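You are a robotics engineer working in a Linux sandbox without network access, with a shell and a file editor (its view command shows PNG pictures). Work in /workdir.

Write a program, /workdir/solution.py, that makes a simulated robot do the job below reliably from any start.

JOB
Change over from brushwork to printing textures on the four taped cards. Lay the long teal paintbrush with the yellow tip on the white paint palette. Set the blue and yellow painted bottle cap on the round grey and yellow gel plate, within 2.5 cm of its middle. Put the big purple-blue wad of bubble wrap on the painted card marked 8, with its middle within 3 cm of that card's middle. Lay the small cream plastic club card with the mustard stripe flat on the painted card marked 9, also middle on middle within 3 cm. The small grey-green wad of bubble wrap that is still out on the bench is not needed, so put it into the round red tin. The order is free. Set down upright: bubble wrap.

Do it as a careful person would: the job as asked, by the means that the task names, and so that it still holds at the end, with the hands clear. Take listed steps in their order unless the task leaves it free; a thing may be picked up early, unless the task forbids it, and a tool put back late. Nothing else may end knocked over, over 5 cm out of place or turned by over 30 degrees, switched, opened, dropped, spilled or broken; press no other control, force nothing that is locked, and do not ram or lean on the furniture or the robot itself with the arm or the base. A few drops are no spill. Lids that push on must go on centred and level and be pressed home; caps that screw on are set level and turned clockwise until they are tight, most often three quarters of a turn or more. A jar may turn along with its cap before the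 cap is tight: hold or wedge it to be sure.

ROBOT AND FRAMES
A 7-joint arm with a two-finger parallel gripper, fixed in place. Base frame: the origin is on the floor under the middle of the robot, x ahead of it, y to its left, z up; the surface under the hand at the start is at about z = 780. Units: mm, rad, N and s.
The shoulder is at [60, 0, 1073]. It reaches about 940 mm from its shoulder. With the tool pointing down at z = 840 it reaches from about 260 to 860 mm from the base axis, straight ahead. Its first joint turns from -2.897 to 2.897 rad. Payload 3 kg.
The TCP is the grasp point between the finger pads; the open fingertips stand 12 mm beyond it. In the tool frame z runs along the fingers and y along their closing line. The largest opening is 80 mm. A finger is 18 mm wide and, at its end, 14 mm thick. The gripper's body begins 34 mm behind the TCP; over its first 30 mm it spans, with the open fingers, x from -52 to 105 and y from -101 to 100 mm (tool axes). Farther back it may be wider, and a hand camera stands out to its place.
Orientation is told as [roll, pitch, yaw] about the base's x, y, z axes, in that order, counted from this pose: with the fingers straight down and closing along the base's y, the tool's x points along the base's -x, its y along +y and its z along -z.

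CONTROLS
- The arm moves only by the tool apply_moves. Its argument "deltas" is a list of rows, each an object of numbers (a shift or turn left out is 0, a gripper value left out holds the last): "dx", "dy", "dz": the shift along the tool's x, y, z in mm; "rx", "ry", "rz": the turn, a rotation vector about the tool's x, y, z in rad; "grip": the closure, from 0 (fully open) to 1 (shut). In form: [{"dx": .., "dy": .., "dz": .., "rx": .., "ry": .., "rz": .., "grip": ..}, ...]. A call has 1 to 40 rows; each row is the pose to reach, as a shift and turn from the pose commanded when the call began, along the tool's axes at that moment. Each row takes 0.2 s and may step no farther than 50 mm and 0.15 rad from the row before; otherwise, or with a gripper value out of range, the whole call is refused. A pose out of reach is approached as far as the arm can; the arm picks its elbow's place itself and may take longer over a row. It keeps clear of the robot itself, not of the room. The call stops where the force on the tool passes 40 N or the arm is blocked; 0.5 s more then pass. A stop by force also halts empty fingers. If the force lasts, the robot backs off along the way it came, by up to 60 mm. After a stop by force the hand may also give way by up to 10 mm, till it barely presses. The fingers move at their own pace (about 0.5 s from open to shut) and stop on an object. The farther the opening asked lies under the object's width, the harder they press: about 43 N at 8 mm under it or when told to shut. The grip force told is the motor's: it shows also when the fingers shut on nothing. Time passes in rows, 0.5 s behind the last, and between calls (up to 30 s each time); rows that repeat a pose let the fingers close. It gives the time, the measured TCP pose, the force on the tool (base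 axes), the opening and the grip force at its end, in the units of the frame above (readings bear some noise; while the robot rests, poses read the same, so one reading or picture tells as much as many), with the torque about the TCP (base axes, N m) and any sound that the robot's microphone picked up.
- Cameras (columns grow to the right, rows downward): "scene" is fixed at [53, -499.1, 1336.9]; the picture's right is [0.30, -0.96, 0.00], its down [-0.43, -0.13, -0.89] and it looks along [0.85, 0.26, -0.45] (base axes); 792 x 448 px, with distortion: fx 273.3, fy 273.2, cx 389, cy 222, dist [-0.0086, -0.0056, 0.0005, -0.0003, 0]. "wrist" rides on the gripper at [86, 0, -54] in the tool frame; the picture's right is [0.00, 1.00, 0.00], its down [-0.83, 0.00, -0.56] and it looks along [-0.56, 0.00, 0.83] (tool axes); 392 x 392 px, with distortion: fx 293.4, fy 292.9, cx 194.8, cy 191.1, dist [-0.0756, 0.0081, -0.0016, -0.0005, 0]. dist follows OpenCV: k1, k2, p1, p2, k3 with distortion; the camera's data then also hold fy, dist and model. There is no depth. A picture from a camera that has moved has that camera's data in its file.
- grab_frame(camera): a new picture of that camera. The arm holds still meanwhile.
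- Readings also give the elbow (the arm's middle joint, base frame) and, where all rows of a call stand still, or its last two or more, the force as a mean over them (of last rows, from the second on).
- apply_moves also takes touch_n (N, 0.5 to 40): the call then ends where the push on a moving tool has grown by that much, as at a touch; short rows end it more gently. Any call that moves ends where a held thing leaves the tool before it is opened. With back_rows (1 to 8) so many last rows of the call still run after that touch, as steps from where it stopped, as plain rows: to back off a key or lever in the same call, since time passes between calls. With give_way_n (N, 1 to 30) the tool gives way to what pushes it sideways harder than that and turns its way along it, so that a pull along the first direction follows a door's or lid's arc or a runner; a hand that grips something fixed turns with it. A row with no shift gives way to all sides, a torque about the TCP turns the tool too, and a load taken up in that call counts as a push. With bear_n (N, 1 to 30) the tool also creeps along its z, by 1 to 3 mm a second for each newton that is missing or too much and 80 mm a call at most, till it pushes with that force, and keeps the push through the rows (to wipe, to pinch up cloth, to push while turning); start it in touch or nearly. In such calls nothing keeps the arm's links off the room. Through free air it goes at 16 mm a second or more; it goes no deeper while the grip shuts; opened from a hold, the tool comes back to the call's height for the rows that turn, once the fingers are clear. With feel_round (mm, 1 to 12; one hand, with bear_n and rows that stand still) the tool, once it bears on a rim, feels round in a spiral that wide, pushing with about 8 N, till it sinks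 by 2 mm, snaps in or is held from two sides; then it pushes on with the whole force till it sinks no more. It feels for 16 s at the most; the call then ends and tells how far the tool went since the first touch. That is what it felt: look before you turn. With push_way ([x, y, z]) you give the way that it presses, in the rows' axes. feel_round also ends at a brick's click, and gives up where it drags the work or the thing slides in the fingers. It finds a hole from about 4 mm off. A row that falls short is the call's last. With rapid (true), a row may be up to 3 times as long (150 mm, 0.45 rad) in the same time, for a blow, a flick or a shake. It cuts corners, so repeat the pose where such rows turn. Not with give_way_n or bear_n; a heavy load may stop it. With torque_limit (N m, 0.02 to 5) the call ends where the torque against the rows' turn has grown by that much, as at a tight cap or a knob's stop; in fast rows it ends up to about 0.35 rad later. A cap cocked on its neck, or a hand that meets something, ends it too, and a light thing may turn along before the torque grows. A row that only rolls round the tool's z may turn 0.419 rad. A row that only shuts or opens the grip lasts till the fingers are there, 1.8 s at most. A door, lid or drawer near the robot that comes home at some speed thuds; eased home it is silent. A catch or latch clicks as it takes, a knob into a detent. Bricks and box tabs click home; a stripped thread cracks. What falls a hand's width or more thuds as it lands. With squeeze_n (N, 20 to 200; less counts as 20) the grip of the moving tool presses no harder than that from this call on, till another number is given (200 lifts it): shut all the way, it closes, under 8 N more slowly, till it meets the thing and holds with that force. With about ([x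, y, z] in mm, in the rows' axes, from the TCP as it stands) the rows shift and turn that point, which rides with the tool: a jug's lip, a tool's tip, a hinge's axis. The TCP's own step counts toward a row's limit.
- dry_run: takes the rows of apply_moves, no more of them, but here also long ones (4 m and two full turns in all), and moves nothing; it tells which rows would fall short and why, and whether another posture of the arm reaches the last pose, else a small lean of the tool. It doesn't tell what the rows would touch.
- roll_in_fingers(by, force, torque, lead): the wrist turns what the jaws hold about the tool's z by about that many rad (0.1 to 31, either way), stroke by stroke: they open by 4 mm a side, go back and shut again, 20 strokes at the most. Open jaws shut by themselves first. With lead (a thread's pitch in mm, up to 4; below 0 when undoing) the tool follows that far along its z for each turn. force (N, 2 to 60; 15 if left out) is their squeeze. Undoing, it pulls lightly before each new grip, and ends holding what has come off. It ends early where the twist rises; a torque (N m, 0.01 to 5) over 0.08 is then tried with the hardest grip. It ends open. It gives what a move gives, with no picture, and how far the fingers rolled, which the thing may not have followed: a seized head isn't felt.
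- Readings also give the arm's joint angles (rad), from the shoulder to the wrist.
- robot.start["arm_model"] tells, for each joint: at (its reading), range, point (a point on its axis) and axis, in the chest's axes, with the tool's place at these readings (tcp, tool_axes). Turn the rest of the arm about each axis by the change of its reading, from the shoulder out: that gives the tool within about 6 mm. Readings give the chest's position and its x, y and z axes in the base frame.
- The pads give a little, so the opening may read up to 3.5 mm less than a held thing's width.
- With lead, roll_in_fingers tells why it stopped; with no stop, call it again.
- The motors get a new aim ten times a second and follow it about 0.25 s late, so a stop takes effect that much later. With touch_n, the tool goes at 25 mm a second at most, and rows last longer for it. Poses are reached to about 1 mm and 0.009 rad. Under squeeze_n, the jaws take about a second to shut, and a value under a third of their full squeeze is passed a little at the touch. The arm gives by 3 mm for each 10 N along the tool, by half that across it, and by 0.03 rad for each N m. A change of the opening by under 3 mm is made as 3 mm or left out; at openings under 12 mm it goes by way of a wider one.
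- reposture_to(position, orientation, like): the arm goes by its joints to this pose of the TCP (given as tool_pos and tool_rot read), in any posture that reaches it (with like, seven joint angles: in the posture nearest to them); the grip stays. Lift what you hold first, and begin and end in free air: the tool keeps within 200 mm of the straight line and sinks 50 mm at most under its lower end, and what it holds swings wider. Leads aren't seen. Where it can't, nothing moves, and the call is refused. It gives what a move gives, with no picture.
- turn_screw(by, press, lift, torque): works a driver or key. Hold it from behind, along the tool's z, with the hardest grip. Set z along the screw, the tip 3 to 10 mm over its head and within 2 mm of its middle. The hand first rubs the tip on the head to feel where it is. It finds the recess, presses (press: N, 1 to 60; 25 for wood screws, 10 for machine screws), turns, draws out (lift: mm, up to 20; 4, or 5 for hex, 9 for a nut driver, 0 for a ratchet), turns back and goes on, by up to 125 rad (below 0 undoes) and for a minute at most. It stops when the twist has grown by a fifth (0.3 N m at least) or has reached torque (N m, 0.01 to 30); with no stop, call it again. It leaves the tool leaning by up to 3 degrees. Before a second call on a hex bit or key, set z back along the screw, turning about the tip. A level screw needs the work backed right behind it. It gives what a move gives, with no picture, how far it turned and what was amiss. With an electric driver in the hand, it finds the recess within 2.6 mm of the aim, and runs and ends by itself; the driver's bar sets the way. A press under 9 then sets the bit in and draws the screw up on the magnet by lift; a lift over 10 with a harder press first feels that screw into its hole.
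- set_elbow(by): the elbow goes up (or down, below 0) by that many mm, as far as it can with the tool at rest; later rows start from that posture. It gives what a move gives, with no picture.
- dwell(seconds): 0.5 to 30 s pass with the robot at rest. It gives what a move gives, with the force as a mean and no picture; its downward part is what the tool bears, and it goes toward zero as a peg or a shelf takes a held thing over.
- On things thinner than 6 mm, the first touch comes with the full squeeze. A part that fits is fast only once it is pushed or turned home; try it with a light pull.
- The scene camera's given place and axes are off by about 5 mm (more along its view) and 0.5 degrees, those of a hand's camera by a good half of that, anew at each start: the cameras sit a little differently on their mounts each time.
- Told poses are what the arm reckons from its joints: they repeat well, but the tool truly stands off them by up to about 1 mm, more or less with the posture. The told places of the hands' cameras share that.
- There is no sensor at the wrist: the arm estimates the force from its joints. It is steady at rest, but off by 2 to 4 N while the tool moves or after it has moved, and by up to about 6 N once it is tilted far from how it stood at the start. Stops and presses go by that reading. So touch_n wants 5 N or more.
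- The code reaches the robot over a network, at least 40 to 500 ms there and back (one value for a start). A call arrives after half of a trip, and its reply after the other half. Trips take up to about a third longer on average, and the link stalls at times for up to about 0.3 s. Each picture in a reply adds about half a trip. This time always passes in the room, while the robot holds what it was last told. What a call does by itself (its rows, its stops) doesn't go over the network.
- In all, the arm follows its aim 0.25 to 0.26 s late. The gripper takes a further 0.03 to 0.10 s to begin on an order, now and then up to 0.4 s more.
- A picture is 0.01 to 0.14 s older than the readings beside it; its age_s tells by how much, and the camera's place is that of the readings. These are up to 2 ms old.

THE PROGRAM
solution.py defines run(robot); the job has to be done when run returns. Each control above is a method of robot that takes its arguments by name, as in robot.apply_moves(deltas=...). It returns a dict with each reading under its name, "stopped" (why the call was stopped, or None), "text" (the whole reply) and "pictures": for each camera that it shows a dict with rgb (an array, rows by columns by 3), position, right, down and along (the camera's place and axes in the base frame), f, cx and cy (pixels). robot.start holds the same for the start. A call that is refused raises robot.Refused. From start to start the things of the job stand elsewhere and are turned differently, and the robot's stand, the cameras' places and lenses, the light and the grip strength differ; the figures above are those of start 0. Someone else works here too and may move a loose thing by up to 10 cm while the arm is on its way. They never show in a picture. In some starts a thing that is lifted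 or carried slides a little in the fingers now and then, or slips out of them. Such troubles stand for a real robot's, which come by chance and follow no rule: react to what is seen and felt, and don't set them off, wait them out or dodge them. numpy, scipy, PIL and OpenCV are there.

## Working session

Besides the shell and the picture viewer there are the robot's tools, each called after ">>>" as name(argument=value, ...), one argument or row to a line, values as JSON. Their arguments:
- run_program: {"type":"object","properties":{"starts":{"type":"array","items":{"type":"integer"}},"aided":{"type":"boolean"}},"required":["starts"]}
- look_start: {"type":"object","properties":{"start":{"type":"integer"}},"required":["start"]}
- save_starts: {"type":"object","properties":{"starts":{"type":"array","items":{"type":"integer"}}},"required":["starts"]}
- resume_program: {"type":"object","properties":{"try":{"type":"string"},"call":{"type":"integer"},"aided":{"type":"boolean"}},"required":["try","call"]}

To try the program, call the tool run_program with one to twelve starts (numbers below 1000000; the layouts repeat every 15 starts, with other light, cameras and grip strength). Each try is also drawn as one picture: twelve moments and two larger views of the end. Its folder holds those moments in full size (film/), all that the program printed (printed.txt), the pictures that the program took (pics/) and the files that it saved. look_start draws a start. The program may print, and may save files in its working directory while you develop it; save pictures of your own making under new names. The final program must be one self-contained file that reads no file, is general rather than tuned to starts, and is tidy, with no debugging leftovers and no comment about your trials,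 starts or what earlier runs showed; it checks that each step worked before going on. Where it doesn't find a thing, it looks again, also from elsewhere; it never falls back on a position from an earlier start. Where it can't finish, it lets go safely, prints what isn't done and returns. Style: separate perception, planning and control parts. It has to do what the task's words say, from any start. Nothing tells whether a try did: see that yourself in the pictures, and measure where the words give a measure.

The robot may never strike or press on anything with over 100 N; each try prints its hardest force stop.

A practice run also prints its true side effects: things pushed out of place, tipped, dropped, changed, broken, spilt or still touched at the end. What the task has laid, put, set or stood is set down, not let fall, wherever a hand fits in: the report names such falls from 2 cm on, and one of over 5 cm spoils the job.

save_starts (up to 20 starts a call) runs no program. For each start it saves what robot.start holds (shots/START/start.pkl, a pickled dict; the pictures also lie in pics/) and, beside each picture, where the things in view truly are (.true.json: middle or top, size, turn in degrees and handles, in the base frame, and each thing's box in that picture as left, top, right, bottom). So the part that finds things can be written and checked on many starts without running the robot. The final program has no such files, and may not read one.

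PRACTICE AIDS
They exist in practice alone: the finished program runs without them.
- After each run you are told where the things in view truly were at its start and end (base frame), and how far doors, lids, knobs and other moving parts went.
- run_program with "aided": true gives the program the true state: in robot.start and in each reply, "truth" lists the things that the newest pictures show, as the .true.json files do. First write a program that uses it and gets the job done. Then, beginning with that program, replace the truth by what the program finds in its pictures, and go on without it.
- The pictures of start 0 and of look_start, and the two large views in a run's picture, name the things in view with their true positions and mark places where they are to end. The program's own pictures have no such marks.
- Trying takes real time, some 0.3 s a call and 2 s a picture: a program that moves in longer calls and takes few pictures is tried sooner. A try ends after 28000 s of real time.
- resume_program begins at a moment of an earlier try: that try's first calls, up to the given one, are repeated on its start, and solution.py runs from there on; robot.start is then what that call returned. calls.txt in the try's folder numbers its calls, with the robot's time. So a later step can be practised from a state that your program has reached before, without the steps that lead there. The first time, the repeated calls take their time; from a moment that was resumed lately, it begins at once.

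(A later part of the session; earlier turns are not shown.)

```bash
cd /workdir; cat src/a_head.py src/b_views.py src/c_bench.py
```

```text
"""Changes the bench over from brushwork to printing textures.

Parts: geometry, perception, planning, control, and the job that ties them together.
Lengths are in mm, angles in rad and places in the robot's base frame.
"""
import contextlib
import functools
import itertools
from dataclasses import dataclass, replace

import cv2
import numpy as np
from scipy import fft, ndimage, optimize
from scipy.spatial.transform import Rotation

# ======================================================================== geometry

UP = np.array([0.0, 0.0, 1.0])
ALL_ROUND = np.radians(np.arange(0, 360, 10))
TOOL_DOWN = np.diag([-1.0, 1.0, -1.0])
CAMERA_PLACE = np.array([86.0, 0.0, -54.0])
CAMERA_AXES = np.array([[0.0, -0.827, -0.562], [1.0, 0.0, 0.0], [0.0, -0.562, 0.827]])
CAMERA_TILT = np.arcsin(0.562)
WIDE_OPEN = 80.0
FINGERTIP = 12.0
FINGER_THICKNESS = 14.0
ROUGH_LEVEL = 780.0
BENCH_MIDDLE, BENCH_REACH = np.array([550.0, 180.0, ROUGH_LEVEL]), 620.0


class Trouble(Exception):
    """A step did not go as it should."""


def unit(vectors):
    return vectors / np.linalg.norm(vectors, axis=-1, keepdims=True)


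def wrapped(angle):
    return (angle + np.pi) % (2 * np.pi) - np.pi


def level_way(heading):
    return np.array([np.cos(heading), np.sin(heading), 0.0])


def turned(places, angle):
    return places @ np.array([[np.cos(angle), np.sin(angle)], [-np.sin(angle), np.cos(angle)]])


def apart(first, second):
    """The distance between two places as seen from above."""
    return np.linalg.norm(np.asarray(first)[..., :2] - np.asarray(second)[..., :2], axis=-1)


def hand_turn(yaw, pitch=0.0, roll=0.0):
    return Rotation.from_euler("xyz", [roll, pitch, yaw]).as_matrix() @ TOOL_DOWN


@dataclass(frozen=True)
class Pose:
    """The place of the TCP and the tool's axes (as columns)."""
    place: np.ndarray
    turn: np.ndarray

    def shifted(self, shift):
        return Pose(self.place + shift, self.turn)

    def at_height(self, z):
        return self.shifted((z - self.place[2]) * UP)

    def resembles(self, other):
        """Whether two poses are much the same but for their height."""
        return apart(self.place, other.place) < 40 and np.trace(self.turn.T @ other.turn) > 1 + 2 * np.cos(0.25)


class Grid:
    """A level raster over the bench: rows run along the base's x, columns along its y."""

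    def __init__(self, low, high, step):
        self.low, self.step = np.array(low[:2], float), step
        self.shape = tuple(int(n) + 1 for n in np.round((np.array(high[:2]) - self.low) / step))

    @classmethod
    def around(cls, middle, reach, step):
        return cls(np.array(middle[:2]) - reach, np.array(middle[:2]) + reach, step)

    def places(self):
        return self.place(np.moveaxis(np.indices(self.shape), 0, -1))

    def points(self, z):
        return np.dstack([self.places(), np.broadcast_to(z, self.shape)])

    def place(self, cell):
        return self.low + self.step * np.asarray(cell, float)

    def cell(self, place):
        return (np.asarray(place)[..., :2] - self.low) / self.step

    def nearest(self, place):
        return tuple(np.clip(np.round(self.cell(place)).astype(int), 0, np.array(self.shape) - 1))


@dataclass(frozen=True)
class Kind:
    """A kind of thing, with its size."""
    name: str
    length: float
    width: float
    height: float
    is_round: bool = False


BRUSH = Kind("paintbrush", 200, 8, 8)
CAP = Kind("bottle cap", 31, 31, 9, True)
BIG_WAD = Kind("purple-blue wad", 70, 70, 86, True)
SMALL_WAD = Kind("grey-green wad", 40, 40, 74, True)
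CLUB_CARD = Kind("club card", 86, 54, 1)
PALETTE = Kind("palette", 144, 114, 12)
GEL_PLATE = Kind("gel plate", 76, 76, 5, True)
TIN = Kind("red tin", 141, 141, 78, True)
CARD_8 = Kind("card marked 8", 120, 72, 0)
CARD_9 = Kind("card marked 9", 120, 72, 0)


@dataclass(frozen=True)
class Thing:
    """A thing as it was seen: the place under its middle, and the heading of its length or of its tip.

    A toppled thing lies on its side, and an upturned one on its face.
    """
    kind: Kind
    foot: np.ndarray
    heading: float = 0.0
    toppled: bool = False
    upturned: bool = False

    @property
    def top(self):
        return self.foot + (self.kind.width if self.toppled else self.kind.height) * UP

    def beyond(self, places):
        """How far places lie outside the thing's outline; negative inside."""
        offset = turned(np.asarray(places)[..., :2] - self.foot[:2], -self.heading)
        if self.kind.is_round and not self.toppled:
            return np.linalg.norm(offset, axis=-1) - self.kind.width / 2
        size = np.array([self.kind.height if self.toppled else self.kind.length, self.kind.width])
        return (np.abs(offset) - size / 2).max(-1)

# ======================================================================== perception: pictures

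WOOD = np.array([176.0, 128.0, 72.0])


def hue(rgb):
    """Red and blue against green, as logarithms: a colour without its lightness."""
    logs = np.log(np.asarray(rgb, np.float32) + 8)
    return logs[..., ::2] - logs[..., 1:2]


def unlike(hues, other):
    return np.linalg.norm(hues - other, axis=-1)


def vivid(rgb):
    """Colours with their hue stressed, since light and shade tell less about a thing."""
    rgb = np.asarray(rgb, np.float32)
    return 2 * rgb - rgb.mean(-1, keepdims=True)


class View:
    """One picture of the hand camera, with the camera's place."""

    def __init__(self, picture, opening):
        self.raw, self.gains = np.asarray(picture["rgb"], np.uint8), np.ones(3, np.float32)
        self.told_place = np.array(picture["position"], float)
        axes = np.column_stack([picture["right"], picture["down"], picture["along"]])
        self.told_axes = Rotation.from_matrix(axes).as_matrix()
        self.matrix = np.array([[picture["f"], 0, picture["cx"]],
                                [0, picture.get("fy", picture["f"]), picture["cy"]], [0, 0, 1]])
        self.lens = np.array(picture.get("dist", np.zeros(5)), float)
        self.place, self.axes = self.told_place, self.told_axes
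        self.clear = self.without_fingers(opening)

    def rgb(self):
        return cv2.GaussianBlur(self.raw * self.gains, (0, 0), 0.8)

    def vivid(self):
        return vivid(self.rgb)

    def correct(self, mount):
        """Applies the mount's error: a shift and a turn in the camera's own axes."""
        self.place = self.told_place + self.told_axes @ mount[:3]
        self.axes = self.told_axes @ Rotation.from_rotvec(mount[3:]).as_matrix()
        return self

    def without_fingers(self, opening):
        """The mask of the pixels that the fingers leave clear."""
        clear = np.ones(self.raw.shape[:2], np.uint8)
        for side in (-1, 1):
            corners = np.array([[x, side * (opening / 2 + y), z] for x in (-14, 14)
                                for y, z in ((-3, 15), (18, 15), (-3, -34), (34, -34))])
            pixels = self.pixels((corners - CAMERA_PLACE) @ CAMERA_AXES)
            cv2.fillConvexPoly(clear, cv2.convexHull(pixels.astype(np.int32)), 0)
        return clear

    def pixels(self, local):
        depth = np.maximum(local[..., 2], 1.0)
        x, y = np.clip(local[..., 0] / depth, -1.5, 1.5), np.clip(local[..., 1] / depth, -1.5, 1.5)
        k1, k2, p1, p2, k3 = self.lens
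        r2 = x * x + y * y
        gain = 1 + r2 * (k1 + r2 * (k2 + r2 * k3))
        bent = np.stack([x * gain + 2 * p1 * x * y + p2 * (r2 + 2 * x * x),
                         y * gain + 2 * p2 * x * y + p1 * (r2 + 2 * y * y)], -1)
        return bent * self.matrix.diagonal()[:2] + self.matrix[:2, 2]

    def project(self, points):
        return self.pixels((points - self.place) @ self.axes)

    def local_rays(self, pixels):
        flat = cv2.undistortPoints(np.asarray(pixels, float).reshape(-1, 1, 2), self.matrix, self.lens)[:, 0]
        return unit(np.column_stack([flat, np.ones(len(flat))]))

    def sample(self, points, image):
        """A map made from the picture at a raster of points, and which of them are seen."""
        pixels = self.project(points).astype(np.float32)
        values = cv2.remap(image, pixels, None, cv2.INTER_LINEAR, borderMode=cv2.BORDER_REPLICATE)
        return values, cv2.remap(self.clear, pixels, None, cv2.INTER_NEAREST) > 0

    def places_seen(self, z):
        """For each pixel, the place where its line of sight meets the level z."""
        pixels = np.moveaxis(np.indices(self.clear.shape)[::-1], 0, -1)
        rays = self.local_rays(pixels).reshape(*self.clear.shape, 3) @ self.axes.T
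        return self.place[:2] + rays[..., :2] * (z - self.place[2]) / np.minimum(rays[..., 2:], -0.01)

    def target(self, z):
        """Where the middle of the picture meets the level z."""
        return self.place + self.axes[:, 2] * (z - self.place[2]) / self.axes[2, 2]

    def steepness(self, points):
        """The cosine of the angle by which the sight of points leans off the vertical."""
        return unit(self.place - points)[..., 2]

    def shows(self, points, border):
        """Which points lie clear of the fingers and by a border inside the picture."""
        inner = cv2.erode(self.clear, np.ones((2 * border + 1,) * 2, np.uint8), borderValue=0)
        return ndimage.map_coordinates(inner, self.project(points).T[::-1], order=0) > 0

    def from_level(self, z):
        """The homography from the level z to the undistorted picture."""
        return self.matrix @ self.axes.T @ np.column_stack([[1, 0, 0], [0, 1, 0], z * UP - self.place])


class Look:
    """Pictures of one part of the bench."""

    def __init__(self, views, level):
        self.views, self.level = views, level

    def mosaic(self, grid, z):
        """The level z as seen from above, each part from the pictures that look down on it best."""
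        points = grid.points(z)
        total, weights = 0, 0
        for view in self.views:
            values, seen = view.sample(points, view.rgb)
            weight = (seen * view.steepness(points) ** 20)[..., None]
            total, weights = total + weight * values, weights + weight
        return (total / (weights + 1e-30)).astype(np.float32), weights[..., 0] > 0

    def best_views(self, point, count=5):
        showing = [view for view in self.views if view.shows(point[None], 5)[0]]
        showing.sort(key=lambda view: -view.steepness(point))
        return [view for view in showing[:count] if view.steepness(point) > 0.88 * showing[0].steepness(point)]


def white_balance(views):
    """The gains for red, green and blue that give the bench's wood its known colour."""
    hues = np.vstack([hue(view.raw[::4, ::4]).reshape(-1, 2) for view in views])
    wood = hue(WOOD)
    for reach in (0.3, 0.25, 0.2, 0.15):
        wood = np.median(hues[unlike(hues, wood) < reach], 0)
    return np.exp(np.insert(hue(WOOD) - wood, 1, 0))


def matched_rays(views):
    """Features seen in two pictures: the pictures' numbers and the rays in their cameras' axes."""
    sift, matcher = cv2.SIFT_create(900, contrastThreshold=0.015, enable_precise_upscale=True), cv2.BFMatcher()
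    found = []
    for view in views:
        grey = cv2.cvtColor(view.raw, cv2.COLOR_RGB2GRAY)
        spots, looks = sift.detectAndCompute(grey, view.clear)
        found.append((view.local_rays([spot.pt for spot in spots]), looks) if len(spots) > 1 else None)
    matches = []
    for i, j in itertools.combinations(range(len(views)), 2):
        if found[i] and found[j] and 50 < np.linalg.norm(views[i].place - views[j].place) < 400:
            for best, second in matcher.knnMatch(found[i][1], found[j][1], k=2):
                if best.distance < 0.7 * second.distance:
                    matches.append([i, j, *found[i][0][best.queryIdx], *found[j][0][best.trainIdx]])
    matches = np.array(matches).reshape(-1, 8)
    return matches[:, 0].astype(int), matches[:, 1].astype(int), matches[:, 2:5], matches[:, 5:]


def calibrate(views):
    """The error of the hand camera's mount, and the bench's level, from overlapping pictures."""
    first, second, rays_1, rays_2 = matched_rays(views)

    def meet(mount):
        places = np.array([view.correct(mount).place for view in views])
        axes = np.array([view.axes for view in views])
        a, b = np.einsum("nij,nj->ni", axes[first], rays_1), np.einsum("nij,nj->ni", axes[second], rays_2)
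        base, normal = places[second] - places[first], np.cross(a, b)
        size = np.linalg.norm(normal, axis=1) + 1e-6
        depth = np.sum(np.cross(base, b) * normal, 1) / size ** 2
        return np.sum(base * normal, 1) / size, places[first, 2] + a[:, 2] * depth

    def misfit(mount):
        return np.concatenate([meet(mount)[0][good], mount / [3, 3, 3, 0.006, 0.006, 0.006]])

    mount = np.zeros(6)
    for limit in (12.0, 2.0):
        gaps, heights = meet(mount)
        good = (np.abs(gaps) < limit) & (np.abs(heights - ROUGH_LEVEL - 50) < 100)
        if good.sum() < 30:
            raise Trouble("the pictures have too little in common")
        mount = optimize.least_squares(misfit, mount, loss="soft_l1", f_scale=0.5,
                                       x_scale=[1, 1, 1, 0.003, 0.003, 0.003]).x
    heights = meet(mount)[1][good]
    near = np.abs(heights[:, None] - heights) < 2
    return mount, float(np.median(heights[near[near.sum(1).argmax()]]))


def fine_detail(view):
    """The undistorted picture's fine detail, with the mask of clear pixels as a fourth channel."""
    image = np.log(view.rgb + 12)
    detail = image - cv2.GaussianBlur(image, (0, 0), 4)
    return cv2.undistort(np.dstack([detail, view.clear.astype(np.float32)]), view.matrix, view.lens)


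def raised_points(views, level):
    """Points on the raised things in the first view, by sweeping a level plane through all views."""
    def overlap(a, b):
        return cv2.GaussianBlur(np.einsum("ijk,ijk->ij", a[..., :3], b[..., :3]), (0, 0), 2.2)

    main, details = views[0], [fine_detail(view) for view in views]
    grain = 0.015 ** 2
    own = overlap(details[0], details[0]) + grain
    heights = np.concatenate([-np.geomspace(800, 12, 22), np.arange(-4, 60, 4), np.arange(60, 200, 3)])
    scores = []
    for z in level + heights:
        likeness = []
        for view, detail in zip(views[1:], details[1:]):
            warp = view.from_level(z) @ np.linalg.inv(main.from_level(z))
            moved = cv2.warpPerspective(detail, warp, own.shape[::-1], flags=cv2.INTER_LINEAR | cv2.WARP_INVERSE_MAP)
            likeness.append((moved[..., 3] > 0.99) * overlap(details[0], moved)
                            / np.sqrt(own * (overlap(moved, moved) + grain)))
        scores.append((np.sum(likeness, 0) - np.min(likeness, 0)) / (len(likeness) - 1))
    scores = np.array(scores)
    found, best = heights[scores.argmax(0)], scores.max(0)
    rival = np.where(np.abs(heights[:, None, None] - found) > 20, scores, -1).max(0)
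    sure = (best > 0.6) & (best > rival + 0.1) & (details[0][..., 3] > 0.99)
    found = cv2.filterSpeckles(np.where(sure, found, -999).astype(np.int16), -999, 40, 6)[0]
    rows, columns = np.nonzero(found >= 12)
    rays = np.column_stack([columns, rows, np.ones(len(rows))]) @ np.linalg.inv(main.matrix).T @ main.axes.T
    return main.place + rays * ((level + found[rows, columns] - main.place[2]) / rays[:, 2])[:, None]



# ======================================================================== perception: the bench

TIN_INSIDE = (44, 33, 22)


class Backdrop:
    """The bench from above without its loose things: the painted mat, bare wood round it, and the front edge."""

    def __init__(self, look):
        self.look, self.level, self.grid = look, look.level, Grid.around(BENCH_MIDDLE, BENCH_REACH, 2.0)
        mosaic, seen = look.mosaic(self.grid, look.level)
        covered = seen & (unlike(hue(cv2.GaussianBlur(mosaic, (0, 0), 5)), hue(WOOD)) > 0.2)
        core = ndimage.distance_transform_edt(ndimage.binary_fill_holes(covered)) * self.grid.step > 125
        self.mat = seen & (ndimage.distance_transform_edt(~core) * self.grid.step < 135)
        self.rgb = np.where(self.mat[..., None], mosaic, WOOD).astype(np.float32)
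        bluer = np.median(ndimage.gaussian_filter1d(hue(mosaic[:len(mosaic) // 2])[..., 1], 1.5, 0, order=1), 1)
        self.edge = self.grid.place((bluer.argmin(), 0))[0]

    def is_mat(self, place):
        return self.mat[self.grid.nearest(place)]

    def at(self, places):
        cells = self.grid.cell(places)[..., ::-1].astype(np.float32)
        return cv2.remap(self.rgb, cells, None, cv2.INTER_LINEAR, borderValue=tuple(WOOD))

    def clutter(self, look, thing):
        """Points on the low things that lie round a thing, which only their colour tells from the bench."""
        grid = Grid.around(thing.foot, 70, 2.0)
        other = unlike(hue(look.mosaic(grid, self.level + 5)[0]), hue(self.at(grid.places()))) > 0.3
        return grid.points(self.level + 10)[other & (thing.beyond(grid.places()) > 5)]

    def behind(self, view, tin):
        """The picture as it would be without the loose things, and which of its pixels look into the tin."""
        rgb = self.at(view.places_seen(self.level))
        in_tin = tin.beyond(view.places_seen(tin.top[2])) < 0 if tin else np.zeros(view.clear.shape, bool)
        rgb[in_tin] = TIN_INSIDE
        return rgb, in_tin


class BareWood:
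    """For each place on the bench, how far it is from all that lies there but one thing; negative inside."""

    def __init__(self, look, edge, thing, others):
        self.level, self.edge, self.grid = look.level, edge, Grid.around(BENCH_MIDDLE, BENCH_REACH, 4.0)
        mosaic, seen = look.mosaic(self.grid, look.level + 4)
        places, blue = self.grid.places(), cv2.GaussianBlur(hue(mosaic)[..., 1], (0, 0), 1) - hue(WOOD)[1]
        bare = seen & ((blue < 0.22) | (thing.beyond(places) < 10) | (places[..., 0] < edge + 10))
        for other in others:
            bare &= other.beyond(places) > 0
        self.room = (ndimage.distance_transform_edt(bare) - ndimage.distance_transform_edt(~bare)) * self.grid.step


def tin_contents(look, tin):
    """Points on what already stands in the tin, which is all bluer than the tin's inside."""
    grid = Grid.around(tin.foot, tin.kind.width / 2, 2.0)
    points = grid.points(tin.foot[2] + 30)
    rgb = look.views[0].sample(points, look.views[0].rgb)[0]
    return points[(hue(cv2.GaussianBlur(rgb, (0, 0), 1))[..., 1] > -0.03) & (tin.beyond(points) < -15)]


def rim_shift(tin, view):
    """How far from where the tin stood a picture shows its red rim."""
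    grid = Grid.around(tin.foot, tin.kind.width, 2.0)
    redness = hue(view.sample(grid.points(tin.top[2]), view.rgb)[0])[..., 0]
    beyond = tin.beyond(grid.places())
    scores = cv2.filter2D(np.clip(redness, 0.3, 0.7), -1, 1.0 * (np.abs(beyond + 1) < 2) - (np.abs(beyond + 7) < 2))
    return apart(grid.place(np.unravel_index(scores.argmax(), grid.shape)), tin.foot)
```

```bash
cd /workdir; cat src/c_find.py src/c_wads.py
```

```text
# ======================================================================== perception: flat things

def peaks(scores, spacing, count):
    """The cells of the highest local maxima."""
    cells = np.argwhere((scores == ndimage.maximum_filter(scores, 2 * int(spacing) + 1)) & (scores > 0))
    return [tuple(cell) for cell in cells[np.argsort(-scores[tuple(cells.T)])[:count]]]


@dataclass(frozen=True)
class Patch:
    """A box or an oval of one colour, in a thing's own frame."""
    is_oval: bool
    colour: tuple
    middle: tuple
    size: tuple
    degrees: float = 0.0

    def cover(self, places, softness):
        local, half = np.abs(turned(places - self.middle, -np.radians(self.degrees))), np.array(self.size) / 2
        beyond = (np.linalg.norm(local / half, axis=-1) - 1) * half.min() if self.is_oval else (local - half).max(-1)
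        return (1 - np.tanh(beyond / softness))[..., None] / 2


oval, box = functools.partial(Patch, True), functools.partial(Patch, False)


class Sketch:
    """How a thing looks from above, as patches painted over each other.

    The grain is its finest detail, and a match with less than the least merit is something else.
    """

    def __init__(self, grain, least_merit, *patches):
        self.grain, self.least_merit, self.patches = grain, least_merit, patches
        self.half = np.max([np.abs(patch.middle) + np.array(patch.size) / 2 for patch in patches], 0)
        self.extent = np.linalg.norm(self.half)
        self.is_plain = len(patches) == 1
        is_round = all(patch.is_oval and patch.middle == (0, 0) for patch in patches)
        count = 1 if is_round else int(4 * self.extent / grain) + 8
        self.headings = np.arange(count) * 2 * np.pi / count

    def paint(self, places, softness):
        """The colour at places, weighted by how far the thing covers them, and that cover."""
        colour, cover = np.zeros(3), 0
        for patch in self.patches:
            part = patch.cover(places, softness)
            colour, cover = colour + part * (vivid(patch.colour) - colour), cover + part * (1 - cover)
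        return colour, cover


TEAL, TAPE, PAPER, INK = (55, 95, 130), (32, 128, 220), (205, 206, 204), (42, 42, 46)
BLUE_PAINT, PALE_YELLOW, ORANGE = (58, 100, 215), (205, 198, 130), (210, 160, 45)
SKETCHES = {
    BRUSH: Sketch(
        2, 0.2, box(TEAL, (-23, 0), (154, 4)), oval(TEAL, (-5, 0), (118, 6)), box(TEAL, (32, 0), (44, 6)),
        box((162, 152, 150), (68, 0), (28, 4.5)), oval((195, 168, 75), (90, 0), (18, 7))),
    CAP: Sketch(
        2, 0.34, oval((42, 43, 110), (0, 0), (30, 30)), oval((182, 172, 132), (-3, -3), (23, 14), -54)),
    CLUB_CARD: Sketch(
        3, 0.19, box((195, 175, 135), (0, 0), (86, 54)), box((127, 100, 28), (30.8, 0), (24.4, 54)),
        box((150, 132, 100), (-12, 13.5), (45, 5)), box((176, 156, 118), (-12, -11), (46, 22))),
    PALETTE: Sketch(
        4, 0.1, box((182, 176, 189), (0, 0), (140, 111)),
        *[oval((148, 143, 160), (along, -36), (25, 25)) for along in (-54, -27, 0, 27)],
        oval((204, 192, 22), (53, -37), (27, 23)), oval((166, 110, 21), (-50, -41), (24, 8), 35),
        oval((43, 43, 72), (-29, -42), (12, 8)), oval((74, 116, 80), (2, -42), (15, 7), 20),
        oval((31, 107, 119), (25, 33), (24, 45), 9), oval((79, 92, 102), (-3, 19), (11, 24), -20)),
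    GEL_PLATE: Sketch(
        3, 0.1, oval((148, 133, 115), (0, 0), (74, 74)), oval(ORANGE, (-15, -20), (35, 21), -31),
        oval(ORANGE, (-30, -4), (9, 19)), oval((209, 204, 87), (20, -13), (21, 32), -6),
        oval((177, 152, 58), (-20, 14), (12, 19)), oval((20, 16, 39), (-1, 4), (14, 15)),
        oval((71, 60, 91), (-3, 19), (17, 11))),
    TIN: Sketch(
        4, 0.06, oval((145, 98, 55), (0, 0), (164, 164)), oval((100, 35, 25), (0, 0), (141, 141)),
        oval((20, 12, 10), (0, 0), (137, 137)), oval((52, 42, 32), (0, 0), (90, 90))),
    CARD_8: Sketch(
        4, 0.28, box(TAPE, (0, 1), (152, 108)), box(PAPER, (0, 1), (132, 89)),
        oval(INK, (40.5, 2), (13, 12)), oval(INK, (40.5, -9), (14, 13)),
        oval(PAPER, (40.5, 3), (6, 8)), oval(PAPER, (40.5, -10), (7, 9)),
        box(PALE_YELLOW, (6, 33), (42, 15)), oval(BLUE_PAINT, (-19, 7), (65, 25), -41),
        oval(BLUE_PAINT, (13, -24), (37, 17), -24), oval(BLUE_PAINT, (-40, -24), (22, 28)),
        oval((82, 158, 220), (-22, -16), (56, 22), -25)),
    CARD_9: Sketch(
        4, 0.28, box(TAPE, (-10, -1), (130, 92), 4), box(PAPER, (0, 1), (130, 71), 4),
        oval(INK, (-22, 5), (15, 17)), oval(INK, (-20, -3), (7, 16), -30), oval(PAPER, (-22, 5), (6, 12)),
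        oval((165, 185, 210), (48, -37), (60, 22), 27), box(PALE_YELLOW, (-28, -28), (70, 15), 6),
        oval(BLUE_PAINT, (38, -13), (42, 25), 24), oval((75, 115, 155), (9, -10), (50, 15), 33),
        oval(BLUE_PAINT, (-32, -12), (18, 8), 25)),
}
UNDERSIDES = {CAP: Sketch(2, 0.3, oval((66, 58, 64), (0, 0), (31, 31))),
              CLUB_CARD: Sketch(3, 0.46, box((185, 163, 120), (0, 0), (86, 54)))}
DIMMEST, BRIGHTEST = 0.45, 1.8
IN_PLACE = 12.0


def sweep(sketch, images):
    """How well the sketch matches at each cell of some level images, and at which heading."""
    size = images.shape[1:3]
    planes = np.concatenate([images, images.sum(3, keepdims=True), (images ** 2).sum(3, keepdims=True)], 3)
    spectra = fft.rfft2(np.moveaxis(planes, 3, 0))
    radius = int(sketch.extent / sketch.grain) + 1
    places = Grid.around((0, 0), radius * sketch.grain, sketch.grain).places()
    best, best_heading = np.zeros(images.shape[:3], np.float32), np.zeros(images.shape[:3])
    for heading in sketch.headings:
        colour, cover = sketch.paint(turned(places, -heading), 0.7 * sketch.grain)
        colour, weight = colour / (cover + 1e-6), cover ** 4
        mean = (colour * weight).sum((0, 1)) / weight.sum()
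        pattern = float(np.sum(weight * (colour - mean) ** 2))
        colour -= mean.mean()
        power = float(np.sum(weight * colour ** 2))
        kernels = np.moveaxis(np.dstack([weight * colour, weight]), 2, 0).astype(np.float32)
        kernels = fft.rfft2(kernels, size).conj()[:, None]
        cross = fft.irfft2((spectra[:3] * kernels[:3]).sum(0), size)
        sums, squares = fft.irfft2(spectra[3:] * kernels[3], size)
        gain = np.clip(cross / power, DIMMEST, BRIGHTEST)
        misfit = squares - sums ** 2 / float(3 * weight.sum()) - gain * (2 * cross - gain * power)
        score = 1 / (1 + np.abs(misfit) / (gain ** 2 * pattern))
        score -= 0.6 * np.array([cv2.blur(plane, (9, 9)) for plane in score])
        best_heading[score > best] = heading
        best = np.maximum(best, score)
    return np.roll(best, radius, (1, 2)), np.roll(best_heading, radius, (1, 2))


def sweep_plain(sketch, images):
    """As sweep, for a sketch of one colour: an even patch of that colour with an edge all round it."""
    lightness = images.mean(3, keepdims=True) + 20
    edges = np.tanh(np.linalg.norm(np.concatenate(np.gradient(images, axis=(1, 2)), 3) / lightness, axis=3) / 0.12)
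    alike = np.exp(-0.5 * (unlike(unit(images + 10), unit(vivid(sketch.patches[0].colour) + 10)) / 0.25) ** 2)
    places = Grid.around((0, 0), (int(sketch.extent / sketch.grain) + 2) * sketch.grain, sketch.grain).places()
    scores = []
    for heading in sketch.headings:
        cover = sketch.paint(turned(places, -heading), sketch.grain)[1][..., 0]
        rim, core = (cover * (1 - cover)) ** 3, 1.0 * (cover > 0.98)
        scores.append([cv2.filter2D(edge, -1, rim / rim.sum()) ** 2 * cv2.filter2D(even, -1, core / core.sum())
                       for edge, even in zip(edges, alike * (1 - edges))])
    return np.max(scores, 0), sketch.headings[np.argmax(scores, 0)]


class SketchFit:
    """Compares a sketch, laid at a pose (x, y, z of its face, heading) and with a slope, with pictures."""

    def __init__(self, sketch, slope=(0.0, 0.0)):
        self.step, self.is_plain, self.slope = max(1.0, 0.5 * sketch.grain), sketch.is_plain, slope
        self.leeway = np.diag([4, 4, 0, 4 / sketch.extent * (len(sketch.headings) > 1)])[[0, 1, 3]]
        self.places = Grid(-sketch.half - 7, sketch.half + 7, self.step).places()
        self.colour, self.cover = sketch.paint(self.places, 1.3 * self.step)
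        self.inside = self.cover[..., 0] > 0.04
        self.veils = (self.cover * np.dstack([self.places, np.ones(self.inside.shape)]))[:, :, None] * np.ones((3, 1))

    def parts(self, view, pose):
        """Where the picture shows the thing, its own colours there, and those that it hides."""
        points = np.dstack([turned(self.places, pose[3]), self.places @ self.slope]) + pose[:3]
        values, seen = view.sample(points, view.vivid)
        margin = np.dstack([values, values ** 2, np.ones_like(values[..., 0])]) * (seen & ~self.inside)[..., None]
        margin = cv2.GaussianBlur(margin, (0, 0), 3.5 / self.step) + 1e-4 * margin.mean((0, 1)) + 1e-9
        mean = margin[..., :3] / margin[..., 6:]
        spread = np.sqrt(np.abs(margin[..., 3:6] / margin[..., 6:] - mean ** 2))
        behind, used = np.clip(values, mean - spread, mean + spread), seen & self.inside
        return used, (values - (1 - self.cover) * behind)[used], (self.cover * behind)[used]

    def unveiled(self, used, colours):
        """Colours less the even or sloping grey that glare or shade may have laid over them."""
        veils = self.veils[used].reshape(-1, 3)
        amounts = np.linalg.solve(veils.T @ veils + 1e-3 * np.eye(3), veils.T @ colours.ravel())
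        return colours - (veils @ amounts).reshape(-1, 3)

    def misfit(self, used, own):
        colour, own = self.unveiled(used, self.colour[used]), self.unveiled(used, own)
        return own - colour * np.clip(np.sum(own * colour) / (np.sum(colour ** 2) + 1e-9), DIMMEST, BRIGHTEST)

    def refined(self, view, pose):
        """The nearby pose, at the same height, that fits a picture best."""
        def misfits(change):
            used, own, _ = self.parts(view, pose + change @ self.leeway)
            misfit = np.zeros(self.colour.shape)
            misfit[used] = self.misfit(used, own)
            return np.append(np.arcsinh(misfit / 40), change)

        change = np.zeros(3)
        for probe in (0.4, 0.3, 0.2, 0.15, 0.1, 0.1):
            slopes = np.array([misfits(change + probe * way) - misfits(change - probe * way) for way in np.eye(3)])
            change -= 2.6 * probe * np.linalg.solve(slopes @ slopes.T, slopes @ misfits(change))
        return pose + change @ self.leeway

    def score(self, view, pose):
        """The share that the sketch explains, of what neither the background nor one plain colour does."""
        used, own, hidden = self.parts(view, pose)
        cover = self.cover[used]
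        if cover.sum() < 0.6 * self.cover.sum():
            return 0.0
        rests = [own - hidden]
        if not self.is_plain:
            rests.append(self.unveiled(used, own - cover * np.sum(own * cover, 0) / np.sum(cover ** 2)))
        return 1 - np.sum(self.misfit(used, own) ** 2) / (min(np.sum(rest ** 2) for rest in rests) + 1e-9)


def sketch_candidates(sketch, views, middle, reach, z):
    """The poses at which the pictures, each on its own, are most like the sketch."""
    cells = fft.next_fast_len(int(2 * min(reach + sketch.extent, 290) / sketch.grain), real=True)
    grids = [Grid.around(middle if reach < 200 else view.target(z), (cells - 1) * sketch.grain / 2, sketch.grain)
             for view in views]
    samples = [view.sample(grid.points(z), view.vivid) for view, grid in zip(views, grids)]
    scores, headings = (sweep_plain if sketch.is_plain else sweep)(sketch, np.array([values for values, _ in samples]))
    found = []
    for view, grid, (_, seen), score, heading in zip(views, grids, samples, scores, headings):
        for cell in peaks(score * seen * (apart(grid.places(), middle) < reach), 12 / sketch.grain, 3):
            found.append((score[cell], view, np.array([*grid.place(cell), z, heading[cell]])))
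    return sorted(found, key=lambda candidate: -candidate[0])[:12]


def crossing(views, poses):
    """The one pose that pictures agree on: where their lines of sight to it cross."""
    poses = np.array(poses)
    rays = unit(poses[:, :3] - [view.place for view in views])
    across = np.eye(3) - rays[:, :, None] * rays[:, None]
    weak = np.diag([0, 0, 0.002])
    place = np.linalg.solve(across.sum(0) + weak, np.einsum("nij,nj->i", across, poses[:, :3]) + weak @ poses[0, :3])
    return np.append(place, poses[0, 3] + np.median(wrapped(poses[:, 3] - poses[0, 3])))


def agreed(fit, views, pose):
    """The pose fitted to all pictures that show the thing about as well as the best one."""
    for _ in range(2):
        poses = [fit.refined(view, pose) for view in views]
        scores = np.array([fit.score(view, pose) for view, pose in zip(views, poses)])
        good = np.flatnonzero(scores >= scores.max() - 0.15)
        pose = crossing([views[i] for i in good], [poses[i] for i in good])
    return pose


def convincing(matches, last):
    """The best match with a merit over 1; where and as the thing was last seen, a fainter one will do."""
    for merit, thing in sorted(matches, key=lambda match: -match[0]):
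        as_before = last and apart(thing.foot, last.foot) < IN_PLACE and thing.upturned == last.upturned
        if merit > (0.3 if as_before else 1):
            return thing
    return None


def sketch_of(thing):
    return (UNDERSIDES if thing.upturned else SKETCHES)[thing.kind]


def face_matches(kind, look, middle, reach):
    """Matches of a kind's sketch, each in one picture, with their merits."""
    sketch, matches = SKETCHES[kind], []
    fit = SketchFit(sketch)
    for likeness, view, pose in sketch_candidates(sketch, look.views, middle, reach, middle[2] + kind.height):
        pose = fit.refined(view, pose)
        merit = likeness * fit.score(view, pose) / sketch.least_merit
        matches.append((merit, Thing(kind, pose[:3] - kind.height * UP, pose[3])))
    return matches


def underside_matches(kind, look, middle, reach, backdrop):
    """Matches of a plain underside: these must be new on the bench, and show in several pictures."""
    sketch, matches = UNDERSIDES[kind], []
    fit = SketchFit(sketch)
    for likeness, view, pose in sketch_candidates(sketch, look.views, middle, reach, middle[2] + kind.height):
        pose = fit.refined(view, pose)
        earlier = backdrop.look.best_views(pose[:3])
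        olds = sketch_candidates(sketch, earlier, pose, 12, pose[2]) if earlier else []
        if pose[0] > backdrop.edge - 10 and all(old < 0.7 * likeness for old, *_ in olds):
            score = np.median([fit.score(other, pose) for other in look.best_views(pose[:3]) or [view]])
            thing = Thing(kind, pose[:3] - kind.height * UP, pose[3], upturned=True)
            matches.append((likeness * score / sketch.least_merit, thing))
    return matches


def find_flat(kind, look, middle, reach, last, backdrop):
    """The best match of a kind's face or underside, fitted to all pictures that agree."""
    matches = face_matches(kind, look, middle, reach)
    if kind in UNDERSIDES and look is not backdrop.look and all(merit < 1.4 for merit, _ in matches):
        matches += underside_matches(kind, look, middle, reach, backdrop)
    thing = convincing(matches, last)
    if thing is None:
        return None
    views = look.best_views(thing.top) or look.views
    pose = agreed(SketchFit(sketch_of(thing)), views, np.append(thing.top, thing.heading))
    foot = pose[:3] - kind.height * UP
    if foot[2] < look.level + 7 and kind is not CLUB_CARD:
        foot[2] = look.level
    return replace(thing, foot=foot, heading=pose[3])


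def with_height(card, above, aslant, level):
    """A club card that was seen from above, at the height that a slanted picture shows."""
    fit, sight = SketchFit(sketch_of(card)), (card.top - above.place) / (card.top - above.place)[2]
    guesses = [np.append(card.top + (level + z - card.top[2]) * sight, card.heading) for z in (2, 9, 16)]
    pose = max((fit.refined(aslant, guess) for guess in guesses), key=lambda pose: fit.score(aslant, pose))
    return replace(card, foot=crossing([above, aslant], [guesses[1], pose])[:3] - card.kind.height * UP)


def find_slope(card, view):
    """How a club card rises along its length and its width, from a slanted picture."""
    def score(slope):
        fit = SketchFit(sketch_of(card), slope)
        return fit.score(view, fit.refined(view, np.append(card.top, card.heading))) - np.linalg.norm(slope) / 2

    slopes = [slope * level_way(heading)[:2] for slope in (0.1, 0.2, 0.3) for heading in ALL_ROUND[::3]]
    return max([np.zeros(2)] + slopes, key=score)


def find_support(card, view, level):
    """How far along a raised club card the teal roll lies that shows under it in a slanted picture."""
    across = level_way(card.heading + np.pi / 2)
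    across *= np.sign((view.place - card.foot) @ across)
    along = np.arange(-42, 43, 2.0)
    points = card.foot + along[:, None, None] * level_way(card.heading) + np.arange(6, 26, 2.0)[:, None] * across
    points[..., 2] = level
    rgb = view.sample(points, view.rgb)[0]
    teal = ndimage.gaussian_filter1d((rgb[..., 1] - rgb[..., 0]).max(1), 4)
    return along[teal.argmax()] if abs(along[teal.argmax()]) < 22 else 0.0


# ======================================================================== perception: wads

LEAST_WAD_LIKENESS = 0.32


class WadModel:
    """A wad: a film that tints what is behind it, shaped like a bullet with the given (height, radius) pairs."""

    def __init__(self, tint, outline, lying_tilt, lying_height):
        self.tint, self.middle_height = np.array(tint, np.float32), outline[-1][0] / 2
        self.standing = np.array([radius * level_way(heading) + height * UP for height, radius in outline
                                  for heading in np.radians(np.arange(0, 360, 20))])
        tipped = Rotation.from_euler("y", lying_tilt).apply(self.standing - self.middle_height * UP)
        self.lying = tipped + lying_height * UP

    def hull(self, wad):
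        points = self.lying if wad.toppled else self.standing
        return wad.foot + np.column_stack([turned(points[:, :2], wad.heading), points[:, 2]])


WADS = {BIG_WAD: WadModel((56, 60, 109), ((0, 29), (20, 30), (40, 26), (60, 20), (78, 8), (86, 0)), 1.83, 26.5),
        SMALL_WAD: WadModel((41, 60, 64), ((0, 15), (30, 15.5), (55, 14), (66, 8), (74, 0)), 1.65, 15.0)}
EDGE_NORMALS = np.array([level_way(heading)[:2] for heading in np.radians(np.arange(0, 360, 15))], np.float32).T


class Silhouette:
    """For each pixel of a picture, how much it looks like a wad and how much like the backdrop."""

    def __init__(self, model, view, behind, in_tin):
        seen, behind = hue(cv2.GaussianBlur(view.rgb, (0, 0), 1.2)), cv2.GaussianBlur(behind, (0, 0), 1.4)
        through = model.tint + 0.25 * behind
        wad = np.exp(-0.5 * (unlike(seen, hue(through)) / 0.12) ** 2)
        bare = np.exp(-0.5 * (unlike(seen, hue(behind)) / 0.12) ** 2)
        lightness = view.rgb[..., 1] / (behind[..., 1] + 8)
        light = (cv2.blur(bare * lightness, (91, 91)) + 0.01) / (cv2.blur(bare, (91, 91)) + 0.01)
        wad *= np.clip(5 * view.rgb[..., 1] / (light * through[..., 1]) - 2.2, 0, 1)
        bare = np.maximum(bare, 0.25 * in_tin)
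        self.shares = np.dstack([wad, bare]) / (wad + bare + 0.05)[..., None]
        self.model, self.view = model, view
        warmth = hue(view.rgb) @ np.float32([1, -1])
        self.mottle = np.abs(warmth - cv2.GaussianBlur(warmth, (0, 0), 2.5))

    def blobs(self, level, middle, reach):
        """Places where a patch of a wad's colour and size stands out from the backdrop."""
        z = level + self.model.middle_height
        grid = Grid.around(self.view.target(z), 280, 4.0)
        shares, seen = self.view.sample(grid.points(z), self.shares)
        shares, radius = shares * seen[..., None], self.model.standing[:, 0].max() / grid.step
        score = (cv2.GaussianBlur(shares[..., 0], (0, 0), 0.6 * radius)
                 * cv2.GaussianBlur(shares[..., 1], (0, 0), 1.5 * radius))
        cells = peaks(score * (apart(grid.places(), middle) < reach), 2 * radius, 3)
        return [(score[cell], np.append(grid.place(cell), level)) for cell in cells]

    def outlined(self, wad):
        """The window of the picture round a wad, and how far its pixels lie outside the wad's outline."""
        corners = self.view.project(self.model.hull(wad)).astype(np.float32)
        low, high = np.clip([corners.min(0) - 14, corners.max(0) + 14], 0, self.view.clear.shape[::-1]).astype(int)
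        window = np.s_[low[1]:high[1], low[0]:high[0]]
        pixels = np.moveaxis(np.mgrid[window][::-1], 0, -1).astype(np.float32)
        return window, (pixels @ EDGE_NORMALS - (corners @ EDGE_NORMALS).max(0)).max(-1)

    def overlap(self, wad):
        """The overlap of a wad's outline with the patch of its colour, as a share of the two together."""
        window, beyond = self.outlined(wad)
        inside, near = np.clip([0.5 - beyond / 2, 2 - beyond / 7], 0, 1) * self.view.clear[window]
        wad, bare = np.moveaxis(self.shares[window], -1, 0)
        return np.sum(inside * wad) / (np.sum(inside + (near - inside) * (0.3 + 0.7 * wad - 0.3 * bare)) + 1)

    def likeness(self, wad):
        """The overlap, less where the patch is not mottled as bubbles are or does not stand free."""
        window, beyond = self.outlined(wad)
        core, round_it = beyond < -2, np.abs(beyond - 7) < 5
        if not (core.any() and round_it.any()):
            return 0.0
        mottled = min(np.median(self.mottle[window][core]) / 0.04, 1) ** 2
        return self.overlap(wad) * mottled * self.shares[window][round_it, 1].mean()


def fitted_wad(guesses, silhouettes):
    """The wad, near one of the guesses, whose outline fits the pictures best."""
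    def changed(guess, change):
        return replace(guess, foot=guess.foot + np.append(change[:2], 0), heading=guess.heading + change[2:].sum() / 25)

    def misfit(change, guess):
        return -np.mean([silhouette.overlap(changed(guess, change)) for silhouette in silhouettes])

    fits = []
    for guess in guesses:
        count = 3 if guess.toppled else 2
        fit = optimize.minimize(misfit, np.zeros(count), (guess,), "Nelder-Mead", options={
            "initial_simplex": np.vstack([np.zeros(count), 6 * np.eye(count)]), "xatol": 0.5, "fatol": 0.01})
        fits.append((fit.fun, changed(guess, fit.x)))
    return min(fits, key=lambda fit: fit[0])[1]


def find_wad(kind, look, middle, reach, last, backdrop, tin):
    """The patch most like a wad, fitted as a standing or a toppled one; one picture can't tell which."""
    silhouettes = {view: Silhouette(WADS[kind], view, *backdrop.behind(view, tin)) for view in look.views}
    blobs = [blob for silhouette in silhouettes.values() for blob in silhouette.blobs(look.level, middle, reach)]
    spots, matches = [], []
    for _, foot in sorted(blobs, key=lambda blob: -blob[0]):
        showing = [silhouettes[view] for view in look.best_views(foot + 30 * UP)]
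        if showing and len(spots) < 5 and all(apart(foot, spot) > 35 for spot in spots):
            spots.append(foot)
            lying = fitted_wad([Thing(kind, foot, heading, True) for heading in ALL_ROUND[::4]], showing[:1])
            guesses = [Thing(kind, foot), lying]
            if last and len(look.views) == 1:
                guesses = [guess for guess in guesses if guess.toppled == last.toppled]
            wad = fitted_wad(guesses, showing)
            matches.append((np.mean([silhouette.likeness(wad) for silhouette in showing]) / LEAST_WAD_LIKENESS, wad))
    return convincing(matches, last)
```

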